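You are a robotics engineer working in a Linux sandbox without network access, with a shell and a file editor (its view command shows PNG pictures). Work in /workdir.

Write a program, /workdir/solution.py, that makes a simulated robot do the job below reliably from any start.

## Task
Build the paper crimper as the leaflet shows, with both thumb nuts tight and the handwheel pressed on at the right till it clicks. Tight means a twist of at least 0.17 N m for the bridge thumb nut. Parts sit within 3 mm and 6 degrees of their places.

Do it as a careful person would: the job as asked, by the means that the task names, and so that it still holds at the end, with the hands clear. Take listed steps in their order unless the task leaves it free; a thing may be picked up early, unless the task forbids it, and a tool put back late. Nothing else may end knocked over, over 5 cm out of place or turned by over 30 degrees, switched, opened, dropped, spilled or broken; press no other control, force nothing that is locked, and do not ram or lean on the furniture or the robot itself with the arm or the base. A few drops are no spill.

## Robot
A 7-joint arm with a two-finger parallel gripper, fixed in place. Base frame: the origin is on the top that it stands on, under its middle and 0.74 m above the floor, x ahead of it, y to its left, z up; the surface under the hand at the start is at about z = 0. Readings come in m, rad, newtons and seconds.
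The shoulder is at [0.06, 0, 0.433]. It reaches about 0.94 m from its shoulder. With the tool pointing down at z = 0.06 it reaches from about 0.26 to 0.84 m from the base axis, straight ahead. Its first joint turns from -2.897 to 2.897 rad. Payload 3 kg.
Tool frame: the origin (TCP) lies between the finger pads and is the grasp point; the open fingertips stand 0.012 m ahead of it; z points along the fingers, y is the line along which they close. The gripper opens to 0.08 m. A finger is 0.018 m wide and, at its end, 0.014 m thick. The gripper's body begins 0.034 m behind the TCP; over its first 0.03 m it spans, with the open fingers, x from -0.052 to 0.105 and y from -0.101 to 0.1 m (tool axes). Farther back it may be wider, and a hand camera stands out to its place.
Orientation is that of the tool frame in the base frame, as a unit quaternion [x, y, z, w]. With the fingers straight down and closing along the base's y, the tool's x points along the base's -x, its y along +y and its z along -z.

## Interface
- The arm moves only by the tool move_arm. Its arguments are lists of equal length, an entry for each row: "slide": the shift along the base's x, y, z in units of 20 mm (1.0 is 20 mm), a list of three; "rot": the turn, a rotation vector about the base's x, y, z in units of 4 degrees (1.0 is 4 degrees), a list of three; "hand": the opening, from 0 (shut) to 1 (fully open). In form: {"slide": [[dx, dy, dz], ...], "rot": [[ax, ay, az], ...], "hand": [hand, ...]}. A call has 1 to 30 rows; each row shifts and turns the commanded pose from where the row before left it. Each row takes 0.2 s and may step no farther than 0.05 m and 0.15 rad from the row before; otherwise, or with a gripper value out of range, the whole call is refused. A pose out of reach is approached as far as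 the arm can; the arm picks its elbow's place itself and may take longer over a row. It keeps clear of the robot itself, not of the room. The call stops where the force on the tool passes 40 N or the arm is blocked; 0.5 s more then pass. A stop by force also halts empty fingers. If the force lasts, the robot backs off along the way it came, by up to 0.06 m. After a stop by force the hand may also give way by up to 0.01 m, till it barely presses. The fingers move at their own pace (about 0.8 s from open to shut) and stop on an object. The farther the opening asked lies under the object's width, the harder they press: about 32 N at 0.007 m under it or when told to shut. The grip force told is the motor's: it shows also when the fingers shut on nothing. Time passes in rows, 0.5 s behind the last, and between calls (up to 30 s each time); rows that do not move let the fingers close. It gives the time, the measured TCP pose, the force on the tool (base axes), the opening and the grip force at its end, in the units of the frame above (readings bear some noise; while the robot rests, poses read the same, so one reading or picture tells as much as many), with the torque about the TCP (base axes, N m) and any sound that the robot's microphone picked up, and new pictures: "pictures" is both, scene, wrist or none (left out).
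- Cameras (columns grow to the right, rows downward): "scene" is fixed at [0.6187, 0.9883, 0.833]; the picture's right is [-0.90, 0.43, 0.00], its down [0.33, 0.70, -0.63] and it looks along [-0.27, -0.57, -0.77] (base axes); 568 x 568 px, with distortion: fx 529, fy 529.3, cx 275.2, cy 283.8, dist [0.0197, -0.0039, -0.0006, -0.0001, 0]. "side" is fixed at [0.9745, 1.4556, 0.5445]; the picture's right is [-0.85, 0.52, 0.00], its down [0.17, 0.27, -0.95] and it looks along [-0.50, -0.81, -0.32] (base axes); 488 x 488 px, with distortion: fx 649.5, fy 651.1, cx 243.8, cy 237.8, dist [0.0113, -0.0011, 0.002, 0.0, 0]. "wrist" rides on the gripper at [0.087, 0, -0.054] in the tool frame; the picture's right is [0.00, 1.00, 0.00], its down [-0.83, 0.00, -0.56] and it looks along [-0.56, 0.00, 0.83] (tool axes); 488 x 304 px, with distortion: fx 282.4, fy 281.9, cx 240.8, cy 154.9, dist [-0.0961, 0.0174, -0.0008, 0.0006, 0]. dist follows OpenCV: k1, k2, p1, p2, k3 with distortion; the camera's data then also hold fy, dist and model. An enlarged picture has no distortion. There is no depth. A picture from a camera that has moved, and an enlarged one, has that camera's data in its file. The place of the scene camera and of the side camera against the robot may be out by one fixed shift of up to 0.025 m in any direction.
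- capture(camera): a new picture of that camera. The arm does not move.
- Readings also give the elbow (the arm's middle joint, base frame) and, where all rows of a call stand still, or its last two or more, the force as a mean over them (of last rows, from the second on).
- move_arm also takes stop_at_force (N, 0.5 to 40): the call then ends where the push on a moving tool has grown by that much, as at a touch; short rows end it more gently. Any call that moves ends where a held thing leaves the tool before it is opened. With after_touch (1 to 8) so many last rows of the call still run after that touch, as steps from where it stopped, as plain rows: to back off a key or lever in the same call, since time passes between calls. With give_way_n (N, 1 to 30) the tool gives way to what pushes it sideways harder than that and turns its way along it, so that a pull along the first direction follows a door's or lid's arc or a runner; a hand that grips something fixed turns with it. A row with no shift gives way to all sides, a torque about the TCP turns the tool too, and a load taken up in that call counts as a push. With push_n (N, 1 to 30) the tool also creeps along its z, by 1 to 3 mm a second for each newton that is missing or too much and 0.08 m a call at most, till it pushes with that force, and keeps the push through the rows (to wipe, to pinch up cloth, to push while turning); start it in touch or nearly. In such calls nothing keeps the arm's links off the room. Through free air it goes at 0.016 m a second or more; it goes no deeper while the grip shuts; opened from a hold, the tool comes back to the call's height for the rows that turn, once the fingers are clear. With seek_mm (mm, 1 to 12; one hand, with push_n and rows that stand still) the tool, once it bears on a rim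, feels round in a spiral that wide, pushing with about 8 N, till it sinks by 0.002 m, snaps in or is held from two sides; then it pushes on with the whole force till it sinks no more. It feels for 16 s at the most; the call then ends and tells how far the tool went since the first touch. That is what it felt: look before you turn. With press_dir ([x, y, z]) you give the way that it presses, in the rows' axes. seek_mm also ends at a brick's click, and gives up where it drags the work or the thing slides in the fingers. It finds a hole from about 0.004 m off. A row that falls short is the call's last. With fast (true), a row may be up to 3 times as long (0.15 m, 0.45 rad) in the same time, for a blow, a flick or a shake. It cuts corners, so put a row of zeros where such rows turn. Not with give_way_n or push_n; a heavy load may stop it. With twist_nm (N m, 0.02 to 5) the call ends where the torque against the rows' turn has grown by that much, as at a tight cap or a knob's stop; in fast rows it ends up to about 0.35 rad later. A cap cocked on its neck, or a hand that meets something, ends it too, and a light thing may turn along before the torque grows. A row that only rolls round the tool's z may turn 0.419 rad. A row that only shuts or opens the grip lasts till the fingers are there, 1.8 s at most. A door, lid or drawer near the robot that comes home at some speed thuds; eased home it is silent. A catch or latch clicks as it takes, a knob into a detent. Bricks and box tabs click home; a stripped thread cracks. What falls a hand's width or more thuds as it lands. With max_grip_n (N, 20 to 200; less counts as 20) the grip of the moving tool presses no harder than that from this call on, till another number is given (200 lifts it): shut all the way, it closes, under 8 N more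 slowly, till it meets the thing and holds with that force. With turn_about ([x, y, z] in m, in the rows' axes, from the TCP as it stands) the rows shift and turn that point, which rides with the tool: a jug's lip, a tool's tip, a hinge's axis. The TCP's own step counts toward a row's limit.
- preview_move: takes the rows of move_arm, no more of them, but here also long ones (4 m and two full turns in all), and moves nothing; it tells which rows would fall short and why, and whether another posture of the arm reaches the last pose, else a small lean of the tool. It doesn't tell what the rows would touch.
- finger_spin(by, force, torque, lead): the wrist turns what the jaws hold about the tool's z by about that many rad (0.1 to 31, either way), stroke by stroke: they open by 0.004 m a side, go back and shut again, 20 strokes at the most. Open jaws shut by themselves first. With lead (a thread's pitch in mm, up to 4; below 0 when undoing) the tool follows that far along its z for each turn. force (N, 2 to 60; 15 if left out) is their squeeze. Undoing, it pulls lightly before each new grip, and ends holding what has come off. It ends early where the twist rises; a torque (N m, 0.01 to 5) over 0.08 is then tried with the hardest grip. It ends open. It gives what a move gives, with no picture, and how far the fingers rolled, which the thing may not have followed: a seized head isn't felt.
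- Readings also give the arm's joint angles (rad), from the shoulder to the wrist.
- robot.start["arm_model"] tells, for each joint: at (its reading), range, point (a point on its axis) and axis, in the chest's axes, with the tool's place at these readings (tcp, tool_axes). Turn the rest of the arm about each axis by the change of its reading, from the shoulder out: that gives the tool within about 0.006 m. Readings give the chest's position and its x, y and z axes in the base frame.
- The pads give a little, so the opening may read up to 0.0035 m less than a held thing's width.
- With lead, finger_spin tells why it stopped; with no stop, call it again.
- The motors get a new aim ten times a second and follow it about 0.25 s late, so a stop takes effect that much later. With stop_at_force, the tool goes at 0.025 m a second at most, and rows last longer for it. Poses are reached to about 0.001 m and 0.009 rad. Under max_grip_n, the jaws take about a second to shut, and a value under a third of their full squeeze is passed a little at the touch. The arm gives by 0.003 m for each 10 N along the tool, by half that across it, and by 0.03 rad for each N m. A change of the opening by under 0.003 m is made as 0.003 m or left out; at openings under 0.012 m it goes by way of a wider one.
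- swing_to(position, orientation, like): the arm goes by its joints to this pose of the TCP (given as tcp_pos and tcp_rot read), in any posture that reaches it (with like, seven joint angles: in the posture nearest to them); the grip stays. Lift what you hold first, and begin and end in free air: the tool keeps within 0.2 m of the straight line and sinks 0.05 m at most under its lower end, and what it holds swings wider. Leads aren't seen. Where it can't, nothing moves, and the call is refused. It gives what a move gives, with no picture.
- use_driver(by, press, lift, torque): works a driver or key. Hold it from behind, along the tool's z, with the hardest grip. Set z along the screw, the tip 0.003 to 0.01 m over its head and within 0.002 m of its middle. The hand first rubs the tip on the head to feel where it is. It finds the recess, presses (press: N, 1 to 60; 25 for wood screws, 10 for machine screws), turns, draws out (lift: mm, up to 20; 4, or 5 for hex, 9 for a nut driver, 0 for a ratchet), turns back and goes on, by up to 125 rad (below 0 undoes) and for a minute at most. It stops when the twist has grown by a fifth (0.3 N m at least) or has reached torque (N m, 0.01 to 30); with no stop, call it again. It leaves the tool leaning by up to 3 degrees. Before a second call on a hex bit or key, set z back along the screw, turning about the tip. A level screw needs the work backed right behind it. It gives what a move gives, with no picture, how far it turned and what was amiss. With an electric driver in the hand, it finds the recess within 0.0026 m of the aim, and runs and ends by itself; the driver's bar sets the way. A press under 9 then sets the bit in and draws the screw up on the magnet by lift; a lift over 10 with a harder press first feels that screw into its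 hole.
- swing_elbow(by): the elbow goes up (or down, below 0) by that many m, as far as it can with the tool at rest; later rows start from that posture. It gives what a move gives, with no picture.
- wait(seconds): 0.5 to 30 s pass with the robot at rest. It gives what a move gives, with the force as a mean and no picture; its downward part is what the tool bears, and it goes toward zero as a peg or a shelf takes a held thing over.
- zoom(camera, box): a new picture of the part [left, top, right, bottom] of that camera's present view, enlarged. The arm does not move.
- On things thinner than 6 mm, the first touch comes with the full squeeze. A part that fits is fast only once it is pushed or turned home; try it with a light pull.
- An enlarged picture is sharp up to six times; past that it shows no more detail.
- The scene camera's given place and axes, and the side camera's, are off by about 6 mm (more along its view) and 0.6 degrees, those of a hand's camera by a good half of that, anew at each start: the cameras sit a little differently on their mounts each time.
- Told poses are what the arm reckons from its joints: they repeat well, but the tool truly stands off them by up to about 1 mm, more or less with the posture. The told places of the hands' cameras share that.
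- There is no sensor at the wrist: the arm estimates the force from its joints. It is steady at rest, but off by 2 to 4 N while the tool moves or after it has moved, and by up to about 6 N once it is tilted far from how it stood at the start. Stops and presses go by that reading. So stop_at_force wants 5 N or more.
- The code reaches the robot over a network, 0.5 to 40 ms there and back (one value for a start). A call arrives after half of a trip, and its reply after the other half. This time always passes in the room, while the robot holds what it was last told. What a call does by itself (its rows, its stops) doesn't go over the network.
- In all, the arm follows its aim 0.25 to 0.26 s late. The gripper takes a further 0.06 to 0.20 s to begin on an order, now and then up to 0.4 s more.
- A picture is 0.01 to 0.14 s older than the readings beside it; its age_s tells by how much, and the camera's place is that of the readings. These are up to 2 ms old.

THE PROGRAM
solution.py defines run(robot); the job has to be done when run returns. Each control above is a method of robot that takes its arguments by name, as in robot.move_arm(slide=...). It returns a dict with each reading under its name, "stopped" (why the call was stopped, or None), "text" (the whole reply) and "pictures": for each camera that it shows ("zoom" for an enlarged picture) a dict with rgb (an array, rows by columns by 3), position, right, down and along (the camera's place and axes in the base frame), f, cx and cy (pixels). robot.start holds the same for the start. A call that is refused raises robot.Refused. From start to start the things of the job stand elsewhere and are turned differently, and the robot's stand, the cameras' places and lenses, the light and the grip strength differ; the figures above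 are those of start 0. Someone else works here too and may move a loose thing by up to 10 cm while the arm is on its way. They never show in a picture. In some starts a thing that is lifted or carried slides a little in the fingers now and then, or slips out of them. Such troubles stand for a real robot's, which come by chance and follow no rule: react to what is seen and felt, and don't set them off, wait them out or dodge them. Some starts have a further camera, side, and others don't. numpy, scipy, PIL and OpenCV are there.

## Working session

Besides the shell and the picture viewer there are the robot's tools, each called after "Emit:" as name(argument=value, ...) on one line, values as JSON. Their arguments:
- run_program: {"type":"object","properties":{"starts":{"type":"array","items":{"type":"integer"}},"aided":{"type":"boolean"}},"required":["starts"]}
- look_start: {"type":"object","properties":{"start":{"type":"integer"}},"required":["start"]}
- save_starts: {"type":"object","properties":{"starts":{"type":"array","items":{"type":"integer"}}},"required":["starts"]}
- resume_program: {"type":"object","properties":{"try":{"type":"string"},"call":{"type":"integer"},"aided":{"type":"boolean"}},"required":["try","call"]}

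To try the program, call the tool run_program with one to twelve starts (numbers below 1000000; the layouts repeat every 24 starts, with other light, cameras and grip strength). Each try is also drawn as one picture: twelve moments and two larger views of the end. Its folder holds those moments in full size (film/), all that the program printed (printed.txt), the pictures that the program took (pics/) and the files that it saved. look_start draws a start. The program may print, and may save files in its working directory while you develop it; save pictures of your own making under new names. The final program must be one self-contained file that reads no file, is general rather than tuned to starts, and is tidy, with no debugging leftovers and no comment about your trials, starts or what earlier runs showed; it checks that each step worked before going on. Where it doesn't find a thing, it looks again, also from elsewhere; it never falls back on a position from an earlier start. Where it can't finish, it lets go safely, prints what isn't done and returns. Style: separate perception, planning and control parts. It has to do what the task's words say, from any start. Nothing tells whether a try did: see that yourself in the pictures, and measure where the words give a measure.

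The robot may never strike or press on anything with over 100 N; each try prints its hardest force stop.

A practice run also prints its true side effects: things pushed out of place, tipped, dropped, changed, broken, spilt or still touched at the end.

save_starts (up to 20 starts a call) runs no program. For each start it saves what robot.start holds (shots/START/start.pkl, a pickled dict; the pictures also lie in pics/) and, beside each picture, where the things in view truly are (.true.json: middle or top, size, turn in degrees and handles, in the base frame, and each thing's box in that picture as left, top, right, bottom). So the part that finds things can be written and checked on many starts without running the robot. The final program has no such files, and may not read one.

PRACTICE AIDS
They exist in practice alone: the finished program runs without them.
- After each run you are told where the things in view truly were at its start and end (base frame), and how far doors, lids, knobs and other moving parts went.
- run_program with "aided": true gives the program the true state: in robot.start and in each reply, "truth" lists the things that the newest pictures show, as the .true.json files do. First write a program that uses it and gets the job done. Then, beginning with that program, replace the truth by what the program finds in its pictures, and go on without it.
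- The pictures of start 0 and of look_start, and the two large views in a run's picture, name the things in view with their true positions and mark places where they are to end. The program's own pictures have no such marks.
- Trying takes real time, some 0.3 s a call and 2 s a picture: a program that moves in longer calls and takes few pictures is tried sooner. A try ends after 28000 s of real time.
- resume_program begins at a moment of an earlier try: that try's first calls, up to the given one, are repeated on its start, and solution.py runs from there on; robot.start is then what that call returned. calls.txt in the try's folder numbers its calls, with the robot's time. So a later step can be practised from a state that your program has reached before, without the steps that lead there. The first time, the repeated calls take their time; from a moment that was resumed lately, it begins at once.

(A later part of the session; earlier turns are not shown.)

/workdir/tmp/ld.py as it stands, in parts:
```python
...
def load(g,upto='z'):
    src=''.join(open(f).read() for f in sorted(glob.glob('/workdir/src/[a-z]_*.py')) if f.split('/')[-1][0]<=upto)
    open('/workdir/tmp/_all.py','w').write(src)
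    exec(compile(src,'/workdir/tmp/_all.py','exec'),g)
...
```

Emit:
run_program(starts=[1,2])

```text
start 1: the program ran to its end; ended at 950 s after 573 calls; force stops 0; side effects: none; picture: runs/025_start1/film.png
truly, at the start (base frame, m): paper crimper frame middle [0.501, -0.24, 0.064], turned 157.0 degrees; silver drive roller middle [0.697, -0.196, 0.024], turned -107.0 degrees; gold top roller middle [0.25, -0.209, 0.024], turned -92.0 degrees; white bearing block middle [0.173, -0.325, 0.02], turned 54.0 degrees; black pressure block middle [0.378, -0.372, 0.014], turned -116.0 degrees; white bearing block middle [0.801, -0.188, 0.02], turned 42.0 degrees; black pressure block middle [0.674, -0.336, 0.014], turned -88.0 degrees; silver bridge middle [0.275, -0.398, 0.017], turned 2.0 degrees; black feed plate middle [0.817, -0.275, 0.019], turned -22.0 degrees; bridge thumb nut middle [0.141, -0.269, 0.012], turned 128.0 degrees; bridge thumb nut middle [0.725, -0.243, 0.012], turned 122.0 degrees; black handwheel middle [0.751, -0.385, 0.034], turned 179.0 degrees
truly, at the end (base frame, m): paper crimper frame middle [0.501, -0.24, 0.064], turned 156.0 degrees; silver drive roller middle [0.487, -0.253, 0.056], turned -114.0 degrees; gold top roller middle [0.494, -0.257, 0.084], turned 66.0 degrees; white bearing block middle [0.541, -0.277, 0.076], turned 156.0 degrees; black pressure block middle [0.447, -0.235, 0.098], turned -23.0 degrees; white bearing block middle [0.447, -0.235, 0.076], turned -24.0 degrees; black pressure block middle [0.541, -0.276, 0.098], turned -24.0 degrees; silver bridge middle [0.494, -0.257, 0.11], turned -23.0 degrees; black feed plate middle [0.514, -0.211, 0.063], turned -24.0 degrees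; bridge thumb nut middle [0.548, -0.259, 0.119], turned -179.0 degrees; bridge thumb nut middle [0.439, -0.253, 0.119], turned -167.0 degrees; black handwheel middle [0.423, -0.226, 0.056], turned -114.0 degrees; paper crimper leaflet middle [0.431, 0.018, 0.133], turned -2.0 degrees; blue project board middle [0.473, -0.313, 0.011], turned 2.0 degrees
Setback: the handwheel has left the jaws.
Setback: the arm has met something.
The paper crimper is built.
calls 573 sim 950.5 cpu 166 wall 1539

start 2: the program ran to its end; ended at 981 s after 589 calls; force stops 0; side effects: none; picture: runs/025_start2/film.png
truly, at the start (base frame, m): paper crimper frame middle [0.49, -0.271, 0.064], turned -57.0 degrees; silver drive roller middle [0.723, -0.15, 0.024], turned -96.0 degrees; gold top roller middle [0.276, -0.167, 0.024], turned -87.0 degrees; white bearing block middle [0.288, -0.303, 0.02], turned -128.0 degrees; black pressure block middle [0.361, -0.404, 0.014], turned -98.0 degrees; white bearing block middle [0.658, -0.298, 0.02], turned -88.0 degrees; black pressure block middle [0.73, -0.337, 0.014], turned 142.0 degrees; silver bridge middle [0.303, -0.356, 0.017], turned 2.0 degrees; black feed plate middle [0.673, -0.406, 0.019], turned -72.0 degrees; bridge thumb nut middle [0.177, -0.266, 0.012], turned -173.0 degrees; bridge thumb nut middle [0.747, -0.217, 0.012], turned 19.0 degrees; black handwheel middle [0.778, -0.338, 0.034], turned -178.0 degrees; blue project board middle [0.499, -0.269, 0.011], turned 2.0 degrees; paper crimper leaflet middle [0.469, 0.065, 0.133], turned -2.0 degrees
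truly, at the end (base frame, m): paper crimper frame middle [0.491, -0.27, 0.064], turned -57.0 degrees; silver drive roller middle [0.51, -0.267, 0.056], turned 33.0 degrees; gold top roller middle [0.506, -0.261, 0.084], turned -147.0 degrees; white bearing block middle [0.534, -0.304, 0.076], turned -57.0 degrees; black pressure block middle [0.478, -0.218, 0.098], turned 123.0 degrees; white bearing block middle [0.478, -0.218, 0.076], turned -57.0 degrees; black pressure block middle [0.534, -0.303, 0.098], turned 123.0 degrees; silver bridge middle [0.506, -0.259, 0.11], turned -57.0 degrees; black feed plate middle [0.463, -0.288, 0.063], turned -57.0 degrees; bridge thumb nut middle [0.549, -0.293, 0.119], turned -128.0 degrees; bridge thumb nut middle [0.462, -0.228, 0.119], turned 156.0 degrees; black handwheel middle [0.548, -0.326, 0.056], turned -147.0 degrees; paper crimper leaflet middle [0.469, 0.065, 0.133], turned -2.0 degrees; blue project board middle [0.5, -0.268, 0.011], turned 2.0 degrees
Setback: the silver drive roller has left the jaws.
Setback: the silver bridge has left the jaws.
The paper crimper is built.
calls 589 sim 980.9 cpu 207 wall 1584
```

View /workdir/runs/025_start1/film.png

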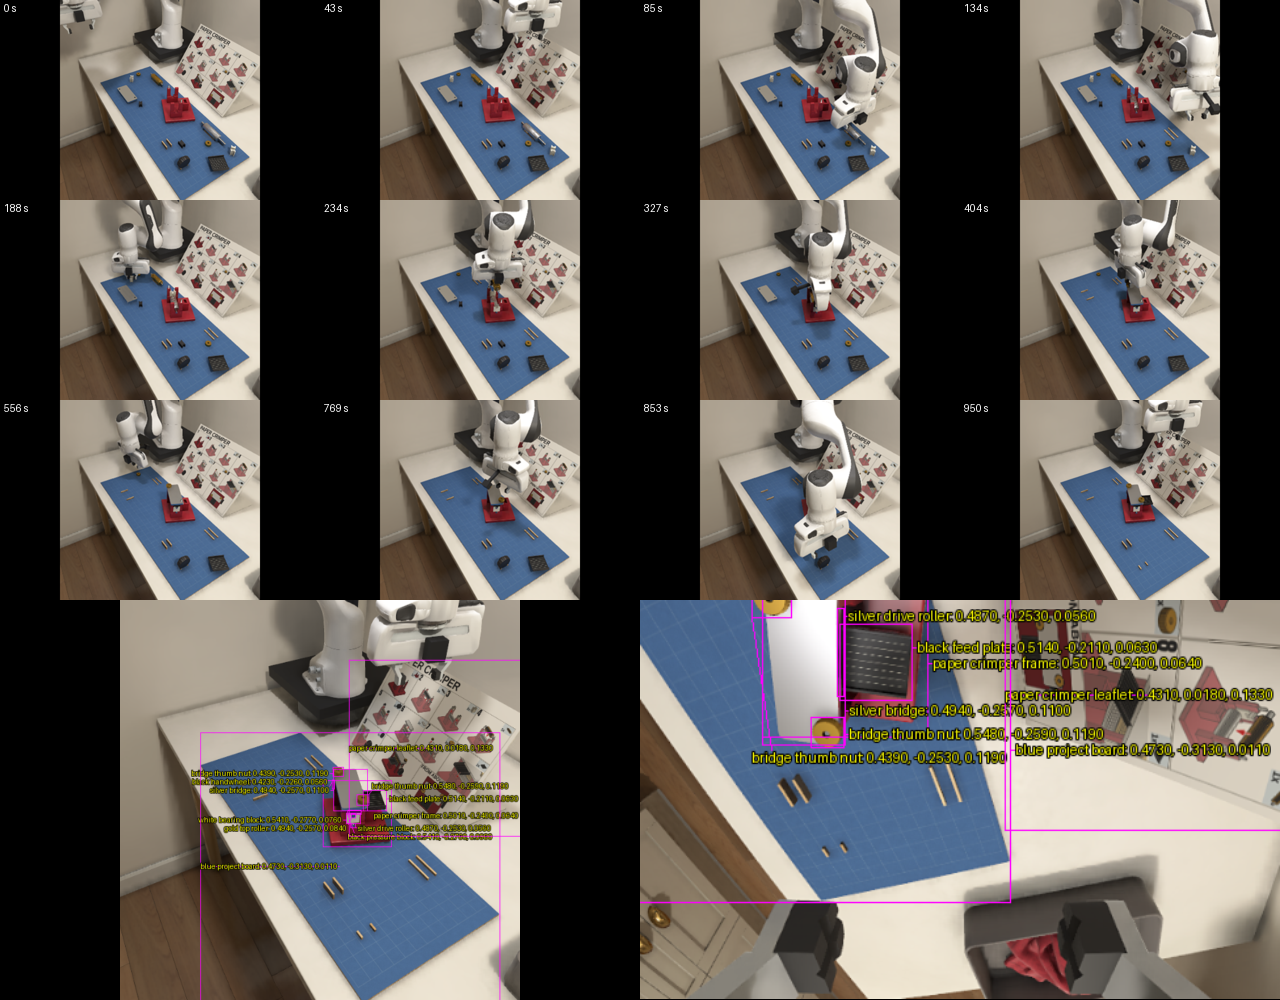

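```bash
cd /workdir; ./dt 25 1 190 | tail -150; cat runs/025_start1/printed.txt | tail -20
```

```text
#76 t161 enter 
  #78 move_arm {'stop_at_force': 14} z0.0958 f[0.6, -1.8, 1.8] w0.0157  row 15: the force on the tool changed by a 
  #79 move_arm {'push_n': 10, 'seek_mm': 4, 'press_dir': [-0.0026345581120677756, -0.0012098404027145041, -0.9999957976860471]} z0.0892 f[0.8, 2.1, 3.0] w0.0157  row 3: it sank and bears aga
  #82 [28] seated block q0.93 (s0.94 c0.78 v0.69) d0.3 -0.1 0.0 0.0 -0.2 -0.3
#82 t174 do ===== 2 white bearing block
  #85 [29] loose block q0.92 (s0.89 c0.80 v1.00) d2.2 0.6 -0.2 -0.4 -0.4 -0.5 at [ 172.8 -324.6   20. ]
  #85 [30] loose block q0.90 (s0.87 c0.81 v1.00) d0.1 -0.1 -0.4 0.0 0.1 -0.0 at [ 172.8 -324.6   20. ]
  #89 [31] loose block q0.83 (s0.89 c0.71 v1.00) d-0.0 0.0 0.5 -0.0 -0.0 -0.0 at [ 172.7 -324.6   20.5]
#89 t183 take white bearing block p-0 r-0 w16 [ 0. 13.] c2.2
  #98 [32] frame frame q0.79 (s0.76 c0.77 v0.96) d-0.1 -0.7 0.1 -0.0 -0.0 -0.0
  #99 [33] held block q0.66 (s0.94 c0.50 v0.94) d-0.4 0.5 -0.9 -0.6 0.7 0.0
  #101 [34] held block q0.55 (s0.94 c0.39 v0.94) d0.0 -0.1 0.1 -0.2 -0.2 -0.1
  #102 [35] frame frame q0.78 (s0.75 c0.77 v0.88) d-0.3 0.1 0.1 -0.0 -0.0 -0.0
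#103 t202 enter 
  #108 [36] seated block q0.88 (s0.96 c0.71 v0.55) d-0.5 -0.8 0.2 0.1 -0.2 0.1
#108 t212 do ===== 3 gold top roller
  #112 [37] loose roller q0.83 (s0.75 c0.89 v0.94) d2.4 -0.1 1.3 -4.3 1.7 1.4 at [ 248.8 -207.9   23.7]
  #116 [38] loose roller q0.83 (s0.75 c0.88 v1.00) d0.1 -0.1 -0.1 -0.0 -0.1 0.1 at [ 248.9 -208.    23.6]
#116 t222 take gold top roller p10 r0 w28 [0. 3.] c0.9
  #126 [39] frame frame q0.83 (s0.77 c0.80 v0.64) d0.2 0.2 0.0 0.0 0.1 0.1
  #127 [40] held roller q0.59 (s0.46 c0.80 v0.75) d-0.1 0.3 -0.3 -0.1 0.4 0.4
  #129 [41] held roller q0.63 (s0.50 c0.80 v0.68) d-0.0 0.3 -0.1 0.1 -0.1 -0.4
  #130 [42] frame frame q0.71 (s0.82 c0.64 v0.61) d-0.1 0.1 -0.2 0.0 -0.0 -0.1
#131 t243 enter 
  #135 [43] seated roller q0.71 (s0.59 c0.86 v0.93) d-0.3 0.2 0.0 -0.1 -1.4 0.1
#135 t249 do ===== 4 black pressure block
  #139 [44] loose block q0.90 (s0.86 c1.00 v1.00) d0.7 1.0 -0.1 0.5 -0.3 0.1 at [ 378.1 -371.6   14. ]
  #139 [45] loose block q0.69 (s0.62 c0.98 v1.00) d-2.2 0.5 5.3 -3.4 -8.0 -1.8 at [ 372.3 -369.2   20. ]
  #143 [46] loose block q0.91 (s0.87 c1.00 v1.00) d0.1 -0.0 0.2 -0.0 0.0 0.0 at [ 378.2 -371.6   14.2]
#143 t258 take black pressure block p0 r-0 w16 [ 0. 14.] c1.3
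  #153 [47] frame frame q0.59 (s0.68 c0.61 v0.99) d-0.2 -0.0 -0.2 -0.0 -0.0 0.1
  #154 [48] held block q0.90 (s0.84 c1.00 v0.88) d-0.1 0.5 -0.3 -0.1 -0.3 0.6
  #156 [49] held block q0.87 (s0.83 c1.00 v0.80) d0.0 -0.1 0.0 0.2 -0.2 -0.2
  #157 [50] frame frame q0.56 (s0.69 c0.57 v0.84) d0.2 0.1 0.1 0.0 0.0 -0.1
#158 t279 enter 
  #162 [51] seated block q0.96 (s0.95 c0.97 v0.84) d-0.2 -0.5 0.1 0.8 -0.5 0.8
#162 t284 do ===== 5 black pressure block
  #166 [52] loose block q0.95 (s0.92 c1.00 v1.00) d0.3 -0.4 0.8 -1.2 -0.3 0.5 at [ 673.7 -335.2   14. ]
  #171 [53] loose block q0.91 (s0.85 c1.00 v1.00) d-0.1 -0.1 0.2 -0.0 0.0 0.0 at [ 673.7 -335.2   14.2]
#171 t296 take black pressure block p0 r-0 w16 [ 0. 14.] c1.5
  #181 [54] frame frame q0.62 (s0.71 c0.62 v0.96) d-0.1 -0.2 0.2 -0.0 -0.0 0.1
  #182 [55] held block q0.82 (s0.73 c0.98 v0.89) d-0.0 0.7 -0.0 0.1 0.1 0.0
  #184 [56] held block q0.86 (s0.81 c1.00 v0.89) d-3.1 -0.3 0.7 -0.0 -10.3 -0.0
  #185 [57] frame frame q0.61 (s0.75 c0.59 v0.83) d0.4 -0.1 0.1 -0.0 -0.0 -0.1
  #187 [58] held block q0.91 (s0.89 c1.00 v0.89) d2.0 0.3 -1.3 0.1 10.4 -0.2
  #188 [59] frame frame q0.57 (s0.70 c0.57 v0.76) d-0.2 0.0 0.1 0.0 -0.0 0.1
  #190 [60] held block q0.88 (s0.84 c1.00 v0.89) d-0.0 -0.1 -0.1 0.1 0.1 0.1
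  #191 [61] frame frame q0.61 (s0.74 c0.59 v0.81) d0.1 -0.0 0.1 -0.1 0.0 -0.0
#192 t324 enter 
  #196 [62] seated block q0.96 (s0.94 c0.95 v0.87) d0.1 -0.3 0.0 0.6 -0.3 -0.5
#196 t330 do ===== 6 silver bridge
  #198 [63] loose bridge q1.00 (s1.00 c0.94 v0.95) d1.3 1.0 0.7 -0.5 0.2 0.1 at [ 274.6 -397.6   17. ]
  #202 [64] loose bridge q0.92 (s0.90 c0.82 v0.92) d0.1 0.2 0.1 -0.0 0.1 0.1 at [ 274.6 -397.5   17.1]
#202 t337 take silver bridge p0 r-0 w54 [0. 6.] c0.5
  #212 [65] frame frame q0.78 (s0.72 c0.79 v0.23) d-0.0 0.0 -0.0 -0.0 0.0 -0.0
  #213 [66] held bridge q0.67 (s0.82 c0.59 v0.68) d-0.6 0.5 3.9 0.2 0.4 -0.2
  #215 [67] held bridge q0.49 (s0.84 c0.38 v0.67) d0.1 0.0 0.2 0.2 -0.0 0.2
  #216 [68] frame frame q0.79 (s0.87 c0.68 v0.28) d-0.1 0.3 -0.1 -0.1 -0.1 -0.0
#217 t360 enter 
  #221 [69] seated bridge q0.86 (s0.85 c0.78 v0.94) d0.4 1.0 -0.1 -0.1 0.1 0.2
#221 t366 do ===== 7 thumb nut
  #225 [70] loose nut q0.97 (s0.95 c0.91 v1.00) d-0.5 -0.2 -0.4 -0.1 1.0 0.2 at [ 724.4 -241.6   12. ]
  #225 [71] loose nut q0.97 (s0.95 c0.91 v1.00) d-1.0 -1.5 1.3 -14.3 3.2 50.6 at [ 724.4 -241.6   12. ]
  #229 [72] loose nut q0.94 (s0.91 c0.95 v1.00) d-0.0 -0.1 0.6 -0.0 0.0 1.4 at [ 724.4 -241.8   12.6]
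#229 t374 take thumb nut p0 r-0 w24 [0. 9.] c0.7
  #239 [73] frame frame q0.29 (s0.74 c0.20 v0.60) d-0.1 -0.2 -0.1 0.5 -0.1 0.1
  #240 [74] held nut q0.96 (s0.94 c1.00 v1.00) d-0.1 -0.1 1.6 -0.1 1.2 -0.1
  #242 [75] held nut q0.97 (s0.94 c1.00 v0.98) d-0.0 -0.2 0.0 -0.0 0.0 -0.0
  #243 [76] frame frame q0.34 (s0.83 c0.21 v0.51) d0.2 0.3 -0.2 0.1 0.1 0.1
#244 t396 enter 
  #245 move_arm {'stop_at_force': 8} z0.1384 f[3.6, -0.3, 2.0] w0.0232  row 5: the force on the tool changed by as 
  #249 [77] seated nut q0.92 (s0.89 c0.98 v1.00) d0.1 0.0 5.3 -0.0 -0.0 -0.1
#249 t407 tighten 
  #297 move_arm {'twist_nm': 0.35} z0.1276 f[-1.1, 0.1, 1.5] w0.0238 tz0.09 q7 -2.285 row 6: the torque grew by the amount asked 
  #302 move_arm {'twist_nm': 0.35} z0.1271 f[0.8, -1.8, 3.5] w0.0238 tz0.12 q7 -1.868 row 10: the torque grew by the amount aske 
  #307 move_arm {'twist_nm': 0.35} z0.127 f[0.7, -0.5, 0.8] w0.0238 tz0.24 q7 -2.686 row 3: the torque grew by the amount asked 
  #312 move_arm {'twist_nm': 0.35} z0.1278 f[1.8, 0.0, 1.3] w0.0238 tz0.19 q7 -2.676 row 3: the torque grew by the amount asked 
  #316 [78] seated nut q0.90 (s0.85 c0.98 v1.00) d0.6 -0.5 0.3 0.8 0.3 0.1
#316 t539 do ===== 8 thumb nut
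  #320 [79] loose nut q0.88 (s0.82 c0.92 v1.00) d-0.4 2.2 5.1 -13.3 -4.9 1.5 at [ 140.4 -267.6   17.6]
  #324 [80] loose nut q0.83 (s0.75 c0.92 v1.00) d0.7 -0.7 -5.5 13.2 4.5 -4.1 at [ 141.1 -268.3   12.1]
  #329 [81] loose nut q0.85 (s0.76 c0.93 v1.00) d-0.0 0.0 0.0 0.0 -0.0 -3.5 at [ 141.  -268.3   12.1]
#329 t554 take thumb nut p10 r0 w24 [-0.  9.] c1.7
#335 t563 put_down 
  #336 [82] held nut q0.94 (s0.90 c0.99 v1.00) d-0.1 0.1 -0.5 0.3 0.2 0.1
  #340 [83] held nut q0.96 (s0.93 c1.00 v0.98) d-0.1 0.2 -0.3 0.1 0.5 0.0
  #346 [84] loose nut q0.85 (s0.78 c0.92 v1.00) d2.0 2.0 1.6 -17.6 -5.6 124.4 at [ 222.3 -311.1   13.6]
  #350 [85] loose nut q0.84 (s0.88 c0.73 v1.00) d-1.3 0.3 -0.8 2.4 14.9 1.4 at [ 221.  -310.9   12.8]
  #355 [86] loose nut q0.86 (s0.78 c0.95 v1.00) d0.1 -0.1 -0.5 -0.0 0.0 4.8 at [ 221.1 -310.9   12.4]
#355 t592 take thumb nut p-0 r-0 w24 [0. 7.] c0.6
  #365 [87] frame frame q0.56 (s0.74 c0.53 v0.84) d-0.5 -0.3 0.3 -0.0 0.1 0.0
  #366 [88] held nut q0.97 (s0.94 c1.00 v1.00) d-0.2 -0.4 -0.6 0.1 1.0 -0.0
  #368 [89] held nut q0.95 (s0.92 c1.00 v1.00) d-0.1 0.3 -0.1 0.1 0.5 -0.0
  #369 [90] frame frame q0.62 (s0.78 c0.57 v0.76) d0.2 -0.2 0.3 0.0 0.0 -0.1
#370 t618 enter 
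  #372 move_arm {'push_n': 10, 'seek_mm': 4, 'press_dir': [-0.0014193322258456461, 0.0064016388744251255, -0.9999785020267944]} z0.1327 f[0.5, 0.3, 3.2] w0.0238  row 3: it sank and bears aga
  #376 [91] seated nut q0.94 (s0.91 c0.99 v1.00) d0.1 -0.1 4.9 0.4 -0.4 -0.2
#376 t633 tighten 
  #424 move_arm {'twist_nm': 0.35} z0.1271 f[1.2, -0.1, 1.7] w0.0238 tz0.11 q7 -2.459 row 5: the torque grew by the amount asked 
  #429 move_arm {'twist_nm': 0.35} z0.1282 f[1.6, -2.7, 1.9] w0.0238 tz0.12 q7 -2.386 row 7: the torque grew by the amount asked 
  #434 move_arm {'twist_nm': 0.35} z0.1282 f[1.1, 0.4, 1.6] w0.0238 tz0.3 q7 -1.958 row 10: the torque grew by the amount aske 
  #439 move_arm {'twist_nm': 0.35} z0.128 f[0.6, -0.5, 2.7] w0.0238 tz0.29 q7 -2.829 row 3: the torque grew by the amount asked 
  #444 move_arm {'twist_nm': 0.35} z0.1279 f[2.5, -1.8, 3.7] w0.0238 tz0.09 q7 -2.402 row 5: the torque grew by the amount asked 
  #448 [92] seated nut q0.90 (s0.86 c0.98 v1.00) d0.2 -0.4 0.1 0.8 0.3 -0.0
#448 t767 do ===== 9 feed plate
  #452 [93] loose plate q0.90 (s0.84 c0.98 v1.00) d-1.1 0.5 -1.2 -1.0 0.5 0.4 at [ 816.2 -274.2   18.5]
  #456 [94] loose plate q0.90 (s0.84 c0.98 v1.00) d-0.0 0.0 0.2 0.0 0.2 0.0 at [ 816.2 -274.2   18.7]
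#456 t776 take feed plate p10 r0 w60 [-0.  8.] c2.4
#462 t786 put_down 
  #463 [95] held plate q0.85 (s0.81 c0.98 v0.79) d0.1 -0.1 -0.1 0.3 -0.4 -0.2
  #467 [96] held plate q0.95 (s0.94 c0.84 v0.96) d-0.5 0.8 3.6 -0.4 -1.4 0.0
  #473 [97] loose plate q0.83 (s0.73 c1.00 v1.00) d0.0 1.2 -0.0 -0.0 -0.0 -0.3 at [ 455.3 -404.9   18.5]
  #477 [98] loose plate q0.82 (s0.72 c0.99 v1.00) d-0.1 -0.1 0.3 0.3 -0.1 0.1 at [ 455.2 -405.    18.8]
#477 t807 take feed plate p10 r-0 w56 [-0.  3.] c0.5
  #487 [99] frame frame q0.20 (s0.64 c0.11 v0.73) d-0.4 -0.2 -0.0 -0.1 -0.0 0.2
  #488 [100] held plate q0.85 (s0.82 c0.99 v0.74) d-0.1 0.7 -0.3 -0.1 0.3 -0.2
  #491 [101] frame frame q0.15 (s0.76 c0.00 v0.23) d0.1 -0.1 -0.3 -0.0 -0.0 -0.2
#492 t833 enter 
  #496 [102] seated plate q0.92 (s0.87 c0.99 v0.54) d-0.4 0.0 -0.0 0.7 -0.1 -0.2
#496 t840 do ===== 10 handwheel
  #500 [103] loose handwheel q0.74 (s0.60 c0.98 v1.00) d-0.2 -0.4 0.9 -0.6 0.3 -0.1 at [ 750.1 -384.2   33.8]
  #504 [104] loose handwheel q0.73 (s0.61 c0.95 v1.00) d0.1 0.1 0.6 0.0 0.0 -0.1 at [ 750.2 -384.1   34.4]
#504 t851 take handwheel p-10 r-0 w50 [ 0. -0.] c0.3
Setback: the handwheel has left the jaws.
#510 t860 do ===== 10 handwheel
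#510 t860 survey 
  #511 move_arm {} z0.1031 f[0.9, 0.4, 0.7] w0.0  row 2: the held thing left the tool; the c 
Setback: the arm has met something.
#511 t861 do ===== 10 handwheel
#511 t861 survey 
  #522 [105] loose handwheel q0.72 (s0.54 c0.99 v1.00) d0.0 -0.4 0.9 0.6 0.3 0.3 at [ 749.6 -383.7   33.8]
  #527 [106] loose handwheel q0.70 (s0.57 c0.94 v1.00) d0.2 -0.2 0.5 0.0 -0.1 -0.7 at [ 749.8 -383.9   34.3]
#527 t877 take handwheel p-10 r0 w50 [ 0. -0.] c0.3
#533 t887 put_down 
  #534 [107] held handwheel q0.72 (s0.67 c0.95 v0.66) d-0.3 0.7 -1.0 -0.0 0.2 -0.3
  #538 [108] held handwheel q0.73 (s0.70 c0.99 v0.68) d-0.2 -0.9 -0.5 -0.1 -0.4 -0.3
  #539 move_arm {'stop_at_force': 7} z0.0305 f[0.3, 0.5, 1.6] w0.0493  row 16: the force on the tool changed by a 
  #545 [109] loose handwheel q0.72 (s0.57 c0.96 v1.00) d5.6 5.4 0.0 0.0 0.0 -0.3 at [ 509.3 -411.3   30.8]
  #545 [110] loose handwheel q0.72 (s0.57 c0.96 v1.00) d-0.1 0.1 -0.6 0.8 -1.4 0.0 at [ 509.3 -411.3   30.8]
  #550 [111] loose handwheel q0.73 (s0.59 c0.96 v1.00) d0.1 0.1 0.2 -0.0 -0.0 0.0 at [ 509.3 -411.2   31. ]
#550 t913 take handwheel p10 r0 w50 [-0.  6.] c2.5
  #560 [112] frame frame q0.27 (s0.70 c0.18 v0.42) d-0.1 0.2 0.0 0.1 0.1 -0.0
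  #561 [113] held handwheel q0.65 (s0.59 c1.00 v0.89) d0.0 -0.2 0.3 -0.0 -0.1 0.1
  #564 [114] frame frame q0.00 (s0.00 c0.00 v0.00) d0.0 0.0 0.0 0.0 0.0 0.0
#565 t934 enter 
  #567 move_arm {} z0.0628 f[-1.8, 2.4, 0.9] w0.0487  None heard: snap
  #571 [115] seated handwheel q0.74 (s0.58 c1.00 v0.48) d-0.3 -0.3 -0.1 0.0 -0.2 -0.3
#571 t943 finish 
The paper crimper is built.
calls 573 sim 950.5 cpu 166 wall 1539
Setback: the handwheel has left the jaws.
Setback: the arm has met something.
The paper crimper is built.
calls 573 sim 950.5 cpu 166 wall 1539
```

```bash
cd /workdir; ./dt 25 2 170 | grep -v "frame frame" | cut -c1-150; ls runs/025_start2; tail -5 runs/025_start2/calls.txt
```

```text
#0 t0 prepare 
#23 t43 do ===== 0 silver drive roller
  calib wrist [-3.14 -2.7  -0.82 -0.05  0.16 -0.09] scene [-0.2  2.   3.1  0.8 -0.2  0.2] frame [ 489.8 -271.5   65.6] -57.2
  #25 [13] loose roller q0.77 (s0.62 c1.00 v1.00) d0.8 0.3 2.1 7.0 -0.2 -0.2 at [ 722.7 -150.6   23.7]
  #29 [14] loose roller q0.73 (s0.57 c0.97 v1.00) d-0.0 -0.1 0.0 -0.0 0.1 -0.1 at [ 722.7 -150.7   23.7]
#29 t78 take silver drive roller p0 r-0 w28 [-10.   6.] c0.6
  #35 move_arm {} z0.0543 f[1.6, 0.8, 1.1] w0.0  row 5: the held thing left the tool; the c 
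Setback: the silver drive roller has left the jaws.
#35 t88 do ===== 0 silver drive roller
  calib wrist [-3.14 -2.7  -0.82 -0.05  0.16 -0.09] scene [-0.2  2.   3.1  0.8 -0.2  0.2] frame [ 489.8 -271.5   65.6] -57.2
#35 t88 survey 
  #46 [15] loose roller q0.79 (s0.65 c1.00 v1.00) d1.0 0.5 1.6 1.4 -0.6 -0.3 at [ 722.5 -150.9   23.7]
  #50 [16] loose roller q0.69 (s0.50 c0.96 v0.79) d0.1 0.1 -0.0 -0.0 -0.0 -0.0 at [ 722.6 -150.8   23.7]
#50 t123 take silver drive roller p0 r-0 w28 [-10.   6.] c0.6
  #61 [18] held roller q0.71 (s0.54 c0.97 v0.69) d-0.0 0.2 -3.0 0.1 -0.2 0.2
  #63 [19] held roller q0.66 (s0.66 c0.71 v0.59) d0.5 0.2 3.6 -0.1 4.4 -0.0
  #66 [21] held roller q0.61 (s0.60 c0.71 v0.57) d-0.1 -0.1 -0.2 -0.0 0.3 -0.1
#68 t147 enter 
  #69 move_arm {'stop_at_force': 14} z0.0698 f[-0.2, 2.2, -1.6] w0.0274  row 13: the force on the tool changed by a 
  #70 move_arm {'push_n': 10, 'seek_mm': 4, 'press_dir': [-0.0008600542038317469, 0.0005592213907965639, -0.9999994737889626]} z0.0625 f[-0.4, 0.2, -0
  #73 [23] seated roller q0.66 (s0.52 c0.85 v0.82) d0.5 0.1 -0.1 0.3 1.8 0.2
#73 t156 do ===== 1 white bearing block
  #77 [24] loose block q0.89 (s0.84 c0.93 v1.00) d-0.7 -1.3 0.1 -1.2 -1.0 -0.7 at [ 287.5 -302.9   20. ]
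  #81 [25] loose block q0.92 (s0.89 c0.90 v1.00) d-0.0 0.1 0.5 0.0 0.1 -0.1 at [ 287.5 -302.8   20.5]
#81 t165 take white bearing block p0 r0 w16 [-15.  14.] c3.3
  #91 [27] held block q0.95 (s0.94 c0.96 v0.70) d0.2 0.2 0.5 0.7 -0.3 0.3
  #93 [28] held block q0.96 (s0.94 c0.93 v0.65) d-0.1 -0.5 -0.2 0.1 0.4 0.1
#95 t184 enter 
  #100 [30] seated block q0.85 (s0.90 c0.73 v0.66) d0.4 0.1 0.1 -0.1 -0.1 -0.4
#100 t194 do ===== 2 white bearing block
  #103 [31] loose block q0.90 (s0.84 c0.99 v1.00) d1.2 -0.1 -0.0 0.5 -1.1 -0.7 at [ 657.3 -298.5   20. ]
  #107 [32] loose block q0.93 (s0.90 c0.99 v1.00) d0.0 -0.0 0.0 -0.1 0.0 -0.0 at [ 657.3 -298.6   20. ]
#107 t205 take white bearing block p30 r-0 w28 [-0.  3.] c2.2
#113 t215 put_down 
  #114 [33] held block q0.97 (s0.96 c0.95 v0.75) d0.0 0.7 0.4 0.2 -0.1 0.2
  #118 [34] held block q0.98 (s0.97 c0.87 v0.74) d-0.0 -0.5 -0.4 -0.1 0.3 0.1
  #124 [35] loose block q0.93 (s0.89 c0.96 v1.00) d0.4 -0.7 0.0 -0.1 0.0 -0.0 at [ 613.3 -177.1   20. ]
  #128 [36] loose block q0.93 (s0.91 c0.85 v1.00) d-0.1 0.6 0.0 0.1 -0.0 -0.1 at [ 613.1 -176.5   20. ]
#128 t234 take white bearing block p-0 r0 w16 [ 0. 13.] c1.9
  #138 [38] held block q0.96 (s0.95 c0.86 v0.87) d0.0 0.1 0.1 -0.1 -0.0 0.1
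  #140 [39] held block q0.90 (s0.91 c0.78 v0.89) d0.2 -0.2 0.5 0.1 -0.3 -0.0
#142 t253 enter 
  #147 [41] seated block q0.83 (s0.85 c0.75 v0.53) d-0.6 -0.1 0.0 0.0 -0.0 -0.0
#147 t264 do ===== 3 gold top roller
  #150 [42] loose roller q0.80 (s0.71 c0.87 v1.00) d-1.1 1.0 2.9 2.4 3.5 -1.3 at [ 274.9 -167.    23.8]
  #154 [43] loose roller q0.81 (s0.73 c0.85 v1.00) d0.2 0.1 0.1 0.0 -0.1 0.1 at [ 275.1 -166.9   23.8]
#154 t273 take gold top roller p10 r-0 w28 [0. 3.] c1.0
  #165 [45] held roller q0.77 (s0.69 c0.82 v0.71) d0.4 0.1 -2.0 -0.2 -0.2 0.6
  #167 [46] held roller q0.76 (s0.67 c0.81 v0.71) d-0.1 -0.3 -0.3 -0.1 0.2 -0.0
#169 t294 enter 
  #173 [48] seated roller q0.76 (s0.66 c0.86 v0.91) d0.5 0.0 0.1 0.0 1.5 0.3
#173 t300 do ===== 4 black pressure block
  #177 [49] loose block q0.87 (s0.80 c1.00 v1.00) d0.6 -0.8 0.7 0.1 0.7 0.7 at [ 729.6 -338.1   14. ]
  #182 [50] loose block q0.92 (s0.87 c1.00 v1.00) d0.0 -0.1 0.1 0.0 0.0 -0.3 at [ 729.6 -338.2   14.1]
#182 t309 take black pressure block p10 r-0 w16 [ 0. 15.] c1.9
  #193 [52] held block q0.92 (s0.89 c1.00 v0.90) d-0.0 0.8 -0.4 0.2 -0.2 0.0
  #195 [53] held block q0.92 (s0.88 c1.00 v0.78) d0.0 -0.6 0.2 -0.1 -0.0 0.1
#197 t329 enter 
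  #201 [55] seated block q0.93 (s0.90 c0.96 v0.87) d-0.1 -0.1 -0.0 0.1 -0.8 0.1
#201 t335 do ===== 5 black pressure block
  #204 [56] loose block q0.87 (s0.79 c1.00 v1.00) d-0.6 -1.4 0.3 1.2 2.7 1.4 at [ 360.8 -404.2   14. ]
  #209 [57] loose block q0.90 (s0.84 c1.00 v1.00) d0.2 0.0 0.3 0.0 0.1 -0.1 at [ 361.  -404.2   14.3]
#209 t343 take black pressure block p10 r-0 w28 [0. 5.] c1.0
#215 t352 put_down 
  #216 [58] held block q0.93 (s0.91 c1.00 v0.68) d0.1 0.4 0.2 0.1 -0.5 0.1
  #220 [59] held block q0.88 (s0.85 c0.98 v0.68) d-0.1 -0.6 -0.3 -0.2 0.3 -0.1
  #221 move_arm {'stop_at_force': 7} z0.0199 f[0.9, 1.5, 0.5] w0.0278  row 16: the force on the tool changed by a 
  #227 [60] loose block q0.99 (s0.98 c1.00 v1.00) d0.9 0.5 -0.0 -0.1 0.0 -0.3 at [ 605.9 -180.1   14. ]
  #232 [61] loose block q0.95 (s0.91 c1.00 v1.00) d0.7 -0.4 0.0 0.1 0.0 0.1 at [ 606.6 -180.5   14. ]
#232 t376 take black pressure block p0 r-0 w16 [ 0. 14.] c1.3
  #242 [63] held block q0.95 (s0.91 c1.00 v0.80) d-0.1 -0.1 -0.1 0.4 0.3 0.0
  #244 [64] held block q0.94 (s0.91 c1.00 v0.77) d0.0 0.0 0.3 0.2 0.0 0.1
#246 t395 enter 
  #250 [66] seated block q0.96 (s0.94 c0.93 v0.89) d-0.3 -0.3 -0.1 -0.5 0.2 0.5
#250 t401 do ===== 6 silver bridge
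  #254 [67] loose bridge q1.00 (s1.00 c1.00 v0.98) d-2.1 -2.3 2.9 -0.3 0.0 -0.0 at [ 301.9 -356.3   17. ]
  #254 [68] loose bridge q1.00 (s1.00 c1.00 v0.98) d-0.1 -0.0 -0.7 0.6 -0.6 0.0 at [ 301.9 -356.3   17. ]
  #258 [69] loose bridge q0.96 (s0.95 c0.96 v0.93) d0.0 0.2 0.2 0.0 0.2 0.1 at [ 301.9 -356.2   17.3]
#258 t409 take silver bridge p0 r-0 w54 [0. 3.] c0.4
  #265 move_arm {} z0.0555 f[0.9, 1.3, -0.3] w0.0007  row 1: the held thing left the tool; the c 
Setback: the silver bridge has left the jaws.
#265 t419 do ===== 6 silver bridge
#265 t419 survey 
  #276 [70] loose bridge q1.00 (s1.00 c0.99 v0.99) d-2.0 -2.1 2.8 -0.4 -0.2 0.1 at [ 302.7 -355.6   17. ]
  #276 [71] loose bridge q1.00 (s1.00 c0.99 v0.99) d0.0 -0.0 -0.2 1.2 0.1 -0.0 at [ 302.7 -355.6   17. ]
  #280 [72] loose bridge q0.98 (s0.97 c0.97 v0.86) d0.0 0.1 0.1 0.0 0.1 -0.0 at [ 302.7 -355.5   17.2]
#280 t438 take silver bridge p0 r-0 w54 [0. 3.] c0.4
  #291 [74] held bridge q0.81 (s0.72 c0.96 v0.63) d-0.1 -0.1 3.8 0.8 0.7 0.1
  #293 [75] held bridge q0.77 (s0.66 c0.95 v0.62) d0.0 -0.2 0.2 0.4 -0.3 0.2
#295 t463 enter 
  #297 move_arm {'push_n': 10, 'seek_mm': 4, 'press_dir': [0.0019426845166464158, -0.0008230905271274989, -0.9999977742469494]} z0.1183 f[1.3, 0.6, 0.
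  #300 [77] seated bridge q0.91 (s0.88 c0.96 v0.95) d-0.5 1.2 -0.0 -0.3 0.5 -0.1
#300 t479 do ===== 7 thumb nut
  #303 [78] loose nut q0.83 (s0.74 c0.92 v1.00) d-1.8 -0.6 0.3 -0.0 1.5 -3.3 at [ 176.9 -265.7   12. ]
  #308 [79] loose nut q0.86 (s0.79 c0.96 v1.00) d-0.1 0.1 0.3 0.0 0.0 2.1 at [ 176.8 -265.6   12.3]
#308 t491 take thumb nut p-0 r-0 w24 [0. 7.] c1.4
  #319 [81] held nut q0.98 (s0.96 c1.00 v0.98) d-0.0 -0.1 -0.2 -0.2 0.0 -0.0
  #321 [82] held nut q0.98 (s0.97 c1.00 v0.94) d0.0 -0.1 0.3 -0.1 0.0 -0.0
#323 t512 enter 
  #324 move_arm {'stop_at_force': 8} z0.1336 f[1.7, 0.5, -2.3] w0.0237  row 5: the force on the tool changed by as 
  #328 [84] seated nut q0.92 (s0.86 c1.00 v1.00) d0.3 0.4 5.6 0.1 1.0 0.4
#328 t524 tighten 
  #376 move_arm {'twist_nm': 0.35} z0.1273 f[0.7, 0.3, 1.2] w0.0237 tz-0.37 q7 -2.473 row 6: the torque grew by the amount asked 
  #381 move_arm {'twist_nm': 0.35} z0.1283 f[1.8, 1.5, -0.1] w0.0241 tz-0.43 q7 -2.684 row 3: the torque grew by the amount asked 
  #386 move_arm {'twist_nm': 0.35} z0.1289 f[2.9, -1.0, -1.0] w0.0237 tz-0.08 q7 -2.78 row 3: the torque grew by the amount asked 
  #390 [85] seated nut q0.90 (s0.85 c1.00 v1.00) d0.3 0.2 -0.1 -0.1 -0.3 0.1
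#390 t641 do ===== 8 thumb nut
  #394 [86] loose nut q0.91 (s0.89 c0.79 v1.00) d1.8 1.5 0.2 0.7 -0.7 -12.0 at [ 746.3 -216.9   12. ]
  #394 [87] loose nut q0.93 (s0.92 c0.79 v1.00) d1.5 -0.3 0.4 -2.8 -13.6 1.9 at [ 746.3 -216.8   12. ]
  #399 [88] loose nut q0.66 (s0.88 c0.54 v1.00) d0.1 -0.1 0.6 0.0 0.0 1.1 at [ 746.5 -217.    12.6]
#399 t653 take thumb nut p0 r0 w24 [0. 6.] c0.1
  #410 [90] held nut q0.96 (s0.94 c1.00 v1.00) d0.1 -0.1 0.7 -0.2 -0.2 0.0
  #412 [91] held nut q0.96 (s0.94 c1.00 v0.98) d0.0 -0.2 0.0 -0.0 -0.0 0.0
#414 t676 enter 
  #415 move_arm {'stop_at_force': 8} z0.133 f[1.4, 1.6, 0.7] w0.0241  row 5: the force on the tool changed by as 
  #419 [93] seated nut q0.94 (s0.91 c0.98 v1.00) d-0.1 -0.3 5.0 0.9 0.7 -0.3
#419 t687 tighten 
  #452 move_arm {'twist_nm': 0.35} z0.1272 f[0.4, 1.4, 0.0] w0.0237 tz0.05 q7 0.419 row 29: the torque grew by the amount aske 
  #457 move_arm {'twist_nm': 0.35} z0.1278 f[1.0, 1.4, -0.9] w0.0241 tz0.03 q7 -0.508 row 21: the torque grew by the amount aske 
  #467 move_arm {'twist_nm': 0.35} z0.1282 f[0.6, 2.2, -0.2] w0.0237 tz-0.11 q7 -0.81 row 20: the torque grew by the amount aske 
  #472 move_arm {'twist_nm': 0.35} z0.1284 f[1.5, 2.5, -0.4] w0.0237 tz0.08 q7 -0.827 row 20: the torque grew by the amount aske 
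  #477 move_arm {'twist_nm': 0.35} z0.1286 f[1.6, -1.5, 0.0] w0.0237 tz-0.18 q7 -2.133 row 9: the torque grew by the amount asked 
  #482 move_arm {'twist_nm': 0.35} z0.1284 f[0.0, 0.9, 0.9] w0.0237 tz-0.08 q7 -2.086 row 9: the torque grew by the amount asked 
  #487 move_arm {'twist_nm': 0.35} z0.1287 f[-0.6, 0.6, -0.3] w0.0237 tz-0.04 q7 -1.271 row 16: the torque grew by the amount aske 
  #492 move_arm {'twist_nm': 0.35} z0.1283 f[1.1, -0.6, 0.5] w0.0237 tz-0.26 q7 -2.894 row 2: the torque grew by the amount asked 
  #497 move_arm {'twist_nm': 0.35} z0.1285 f[0.7, 0.2, 1.0] w0.0241 tz-0.01 q7 -2.026 row 10: the torque grew by the amount aske 
  #502 move_arm {'twist_nm': 0.35} z0.1281 f[1.3, -0.6, 1.3] w0.0237 tz-0.24 q7 -2.901 row 2: the torque grew by the amount asked 
  #507 move_arm {'twist_nm': 0.35} z0.128 f[2.3, -0.2, 0.6] w0.0241 tz-0.26 q7 -2.836 row 3: the torque grew by the amount asked 
  #511 [94] seated nut q0.88 (s0.84 c1.00 v1.00) d-0.1 -0.3 0.0 0.3 -0.7 0.2
#511 t859 do ===== 9 feed plate
  #515 [95] loose plate q0.35 (s0.30 c0.71 v1.00) d1.9 -0.4 3.6 7.8 6.5 2.5 at [ 662.  -409.4   21.3]
  #515 [96] loose plate q0.88 (s0.88 c0.77 v1.00) d-0.1 0.1 -0.1 -2.0 0.2 0.3 at [ 672.8 -406.5   18.5]
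  #519 [97] loose plate q0.68 (s0.86 c0.58 v1.00) d-0.0 0.1 -0.2 -0.1 0.3 0.0 at [ 672.7 -406.4   18.2]
#519 t870 take feed plate p0 r0 w56 [-15.   0.] c0.8
  #530 [99] held plate q0.86 (s0.83 c0.97 v0.60) d-0.1 -0.1 -0.3 -0.0 0.3 -0.1
  #532 [100] held plate q0.88 (s0.86 c0.94 v0.57) d0.1 -0.2 -0.1 -0.1 -0.4 0.2
#534 t894 enter 
  #538 [102] seated plate q0.87 (s0.85 c0.81 v1.00) d-0.1 0.1 -0.0 -0.4 0.1 0.5
#538 t900 do ===== 10 handwheel
  #542 [103] loose handwheel q0.52 (s0.45 c0.78 v1.00) d-0.2 -1.0 2.5 -2.9 -0.6 0.7 at [ 786.1 -338.6   33.8]
  #542 [104] loose handwheel q0.74 (s0.63 c0.88 v1.00) d0.1 -0.2 0.8 2.6 0.0 0.1 at [ 778.2 -338.9   33.8]
  #546 [105] loose handwheel q0.71 (s0.60 c0.89 v1.00) d0.0 0.2 0.2 0.0 0.0 -0.1 at [ 778.2 -338.7   34. ]
#546 t912 take handwheel p-20 r-0 w50 [-0.  0.] c0.5
#552 t921 put_down 
  #553 [106] held handwheel q0.71 (s0.64 c0.98 v0.68) d-0.3 0.2 -0.6 -0.2 0.2 -0.3
  #557 [107] held handwheel q0.69 (s0.66 c0.93 v0.70) d0.0 -0.8 0.1 -0.0 0.2 0.2
  #563 [108] loose handwheel q0.70 (s0.55 c0.92 v1.00) d-0.1 -2.6 0.0 0.0 0.0 0.3 at [ 636.4 -166.1   30.8]
  #567 [109] loose handwheel q0.70 (s0.55 c0.91 v1.00) d0.0 0.2 0.1 0.0 0.0 -0.1 at [ 636.4 -165.8   30.9]
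#567 t943 take handwheel p20 r0 w50 [0. 0.] c1.9
  #578 [111] held handwheel q0.70 (s0.66 c1.00 v0.74) d0.0 0.8 -0.5 0.0 -0.2 -0.1
#582 t968 enter 
  #584 move_arm {} z0.0562 f[2.9, -0.4, 4.7] w0.0488  None heard: snap
  #588 [113] seated handwheel q0.76 (s0.62 c0.99 v0.54) d-0.5 -0.6 -0.0 0.0 -0.3 0.0
#588 t977 finish 
The paper crimper is built.
calls 589 sim 980.9 cpu 207 wall 1584
calls.txt
dev.txt
film
film.png
fits.pkl
log.pkl
pics
printed.txt
solution.py
state_100.pkl
state_142.pkl
state_147.pkl
state_169.pkl
state_173.pkl
state_197.pkl
state_201.pkl
state_23.pkl
state_246.pkl
state_250.pkl
state_265.pkl
state_295.pkl
state_300.pkl
state_323.pkl
state_328.pkl
state_35.pkl
state_390.pkl
state_414.pkl
state_419.pkl
state_511.pkl
state_534.pkl
state_538.pkl
state_582.pkl
state_68.pkl
state_73.pkl
state_95.pkl
sw.pkl
585 972.1 s move_arm
586 973.8 s move_arm
587 976.9 s move_arm
588 976.9 s zoom
589 980.9 s swing_to
```

```bash
cd /workdir; cp -r src bak/src3; cat > tmp/l1.py <<'E'
import pickle,sys,numpy as np
L=pickle.load(open(sys.argv[1]+'/log.pkl','rb'))
for i in range(int(sys.argv[2]),int(sys.argv[3])):
    n,kw,o=L[i-1]
    if isinstance(o,str): print(i,n,o); continue
    rot=np.radians(4*np.array(kw.get('rot',[[0,0,0]]))).sum(0)
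    print(i,n[:5],len(kw.get('rot',[])),f"rz{rot[2]:.2f}",'h%.2f'%kw.get('hand',[9])[0],'t',o.get('time_s'),'z',o['tcp_pos'][2],'q7',o['joint angles'][6],'T',o['ft_torque'],'F',o['ft_force'],'w',o['gripper_width'],'g',o['grasp_force'],str(o['stopped'])[11:30],o.get('heard') or '')
E
python tmp/l1.py runs/025_start2 441 475
```

```text
441 move_ 2 rz0.00 h0.00 t 728.4 z 0.1284 q7 -2.913 T [0.11, -0.1, -0.2] F [0.2, -2.9, -0.2] w 0.0237 g 32.5  
442 move_ 11 rz-4.20 h0.00 t 731.5 z 0.1285 q7 0.602 T [-0.11, 0.0, -0.04] F [-1.5, 3.1, 1.0] w 0.0237 g 32.2  
443 move_ 2 rz0.00 h0.43 t 732.8 z 0.1284 q7 0.592 T [-0.23, 0.02, -0.1] F [1.4, 2.4, 0.4] w 0.0348 g 0.0  
444 move_ 11 rz4.21 h0.43 t 735.5 z 0.1283 q7 -2.922 T [-0.34, 0.07, -0.24] F [2.1, 1.5, 1.1] w 0.0348 g 0.2  
445 move_ 2 rz-0.00 h0.43 t 736.4 z 0.1281 q7 -2.918 T [-0.35, 0.09, -0.22] F [2.3, 1.6, 0.9] w 0.0348 g 0.0  
446 move_ 2 rz0.00 h0.00 t 737.7 z 0.1281 q7 -2.915 T [-0.34, 0.14, -0.21] F [0.2, 1.1, 1.0] w 0.0237 g 32.2  
447 move_ 29 rz-4.20 h0.00 t 744.1 z 0.1277 q7 0.583 T [-0.24, -0.1, -0.15] F [-1.5, 3.6, -0.1] w 0.0237 g 31.6  
448 move_ 2 rz0.00 h0.43 t 745.6 z 0.1276 q7 0.586 T [-0.2, -0.07, -0.17] F [2.0, 1.1, -0.2] w 0.0348 g 0.2  
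449 move_ 11 rz4.21 h0.43 t 748.3 z 0.1288 q7 -2.953 T [-0.05, 0.01, -0.21] F [1.5, -0.1, 1.3] w 0.0348 g 0.0  
450 move_ 2 rz-0.01 h0.43 t 749.2 z 0.1275 q7 -2.918 T [-0.37, -0.02, -0.19] F [1.2, 1.4, 0.5] w 0.0348 g 0.0  
451 move_ 2 rz0.00 h0.00 t 750.4 z 0.1275 q7 -2.92 T [-0.41, -0.02, -0.19] F [-0.3, 0.0, 0.2] w 0.0237 g 31.5  
452 move_ 29 rz-4.20 h0.00 t 758.6 z 0.1272 q7 0.419 T [-0.17, -0.27, 0.05] F [0.4, 1.4, 0.0] w 0.0237 g 32.0 row 29: the torque  
453 move_ 2 rz0.00 h0.43 t 759.7 z 0.1272 q7 0.419 T [-0.15, -0.26, 0.05] F [1.3, 0.8, 0.0] w 0.0348 g 0.1  
454 move_ 11 rz4.03 h0.43 t 762.4 z 0.1272 q7 -2.948 T [-0.22, -0.01, -0.3] F [0.9, 0.4, -0.1] w 0.0348 g 0.1  
455 move_ 2 rz-0.00 h0.43 t 763.3 z 0.1283 q7 -2.922 T [-0.15, 0.21, -0.18] F [1.7, 0.8, 0.0] w 0.0348 g 0.0  
456 move_ 2 rz0.00 h0.00 t 764.4 z 0.1282 q7 -2.923 T [-0.12, 0.24, -0.19] F [0.3, -0.6, 0.2] w 0.0241 g 32.0  
457 move_ 29 rz-4.20 h0.00 t 770.7 z 0.1278 q7 -0.508 T [-0.28, 0.24, 0.03] F [1.0, 1.4, -0.9] w 0.0241 g 31.9 row 21: the torque  
458 move_ 2 rz0.00 h0.43 t 771.8 z 0.1277 q7 -0.508 T [-0.26, 0.23, 0.03] F [1.9, 1.6, -1.0] w 0.034 g 0.1  
459 move_ 8 rz2.98 h0.43 t 773.9 z 0.1279 q7 -2.908 T [-0.02, -0.04, -0.24] F [1.5, -0.5, -0.2] w 0.034 g 0.0  
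460 move_ 2 rz-0.01 h0.43 t 774.8 z 0.1279 q7 -2.901 T [-0.15, -0.04, -0.25] F [1.4, 0.5, -0.2] w 0.034 g 0.1  
461 move_ 2 rz0.00 h0.00 t 775.9 z 0.1278 q7 -2.902 T [-0.12, -0.11, -0.22] F [-0.8, -1.5, 0.6] w 0.0241 g 31.9  
462 move_ 29 rz-4.20 h0.00 t 786.1 z 0.1273 q7 0.574 T [-0.46, 0.05, -0.36] F [2.3, 0.3, -1.8] w 0.0241 g 32.1  
463 move_ 2 rz0.00 h0.43 t 788.0 z 0.1281 q7 0.576 T [-0.27, 0.03, -0.31] F [1.0, 1.4, 0.0] w 0.034 g 0.0  
464 move_ 11 rz4.20 h0.43 t 790.7 z 0.1278 q7 -2.934 T [-0.1, -0.32, -0.11] F [-1.0, 0.8, 0.0] w 0.034 g 0.1  
465 move_ 2 rz-0.00 h0.43 t 791.6 z 0.128 q7 -2.915 T [-0.2, -0.19, -0.08] F [0.7, 0.7, 0.2] w 0.034 g 0.2  
466 move_ 2 rz0.00 h0.00 t 792.9 z 0.1282 q7 -2.915 T [-0.23, -0.11, -0.09] F [-0.3, -1.2, 0.4] w 0.0241 g 32.3  
467 move_ 29 rz-4.20 h0.00 t 797.7 z 0.1282 q7 -0.81 T [-0.32, -0.17, -0.11] F [0.6, 2.2, -0.2] w 0.0237 g 32.2 row 20: the torque  
468 move_ 2 rz0.00 h0.43 t 798.8 z 0.1281 q7 -0.81 T [-0.25, -0.2, -0.09] F [0.7, 1.6, -0.4] w 0.0348 g 0.0  
469 move_ 7 rz2.62 h0.43 t 800.7 z 0.1282 q7 -2.941 T [-0.16, -0.2, -0.12] F [1.1, 1.4, 0.7] w 0.0348 g 0.0  
470 move_ 2 rz-0.01 h0.43 t 801.6 z 0.1281 q7 -2.929 T [-0.16, -0.08, -0.08] F [1.5, 1.9, -0.3] w 0.0348 g 0.0  
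471 move_ 2 rz0.00 h0.00 t 802.7 z 0.1281 q7 -2.93 T [-0.2, -0.11, -0.15] F [-0.8, -0.1, 0.2] w 0.0237 g 31.9  
472 move_ 29 rz-4.20 h0.00 t 808.2 z 0.1284 q7 -0.827 T [-0.31, 0.06, 0.08] F [1.5, 2.5, -0.4] w 0.0237 g 32.3 row 20: the torque  
473 move_ 2 rz0.00 h0.43 t 809.4 z 0.1283 q7 -0.827 T [-0.22, -0.03, 0.04] F [1.2, 2.4, -0.3] w 0.0348 g 0.1  
474 move_ 7 rz2.60 h0.43 t 811.3 z 0.1282 q7 -2.946 T [-0.22, 0.1, -0.14] F [1.7, 1.4, 0.8] w 0.0348 g 0.1  
```

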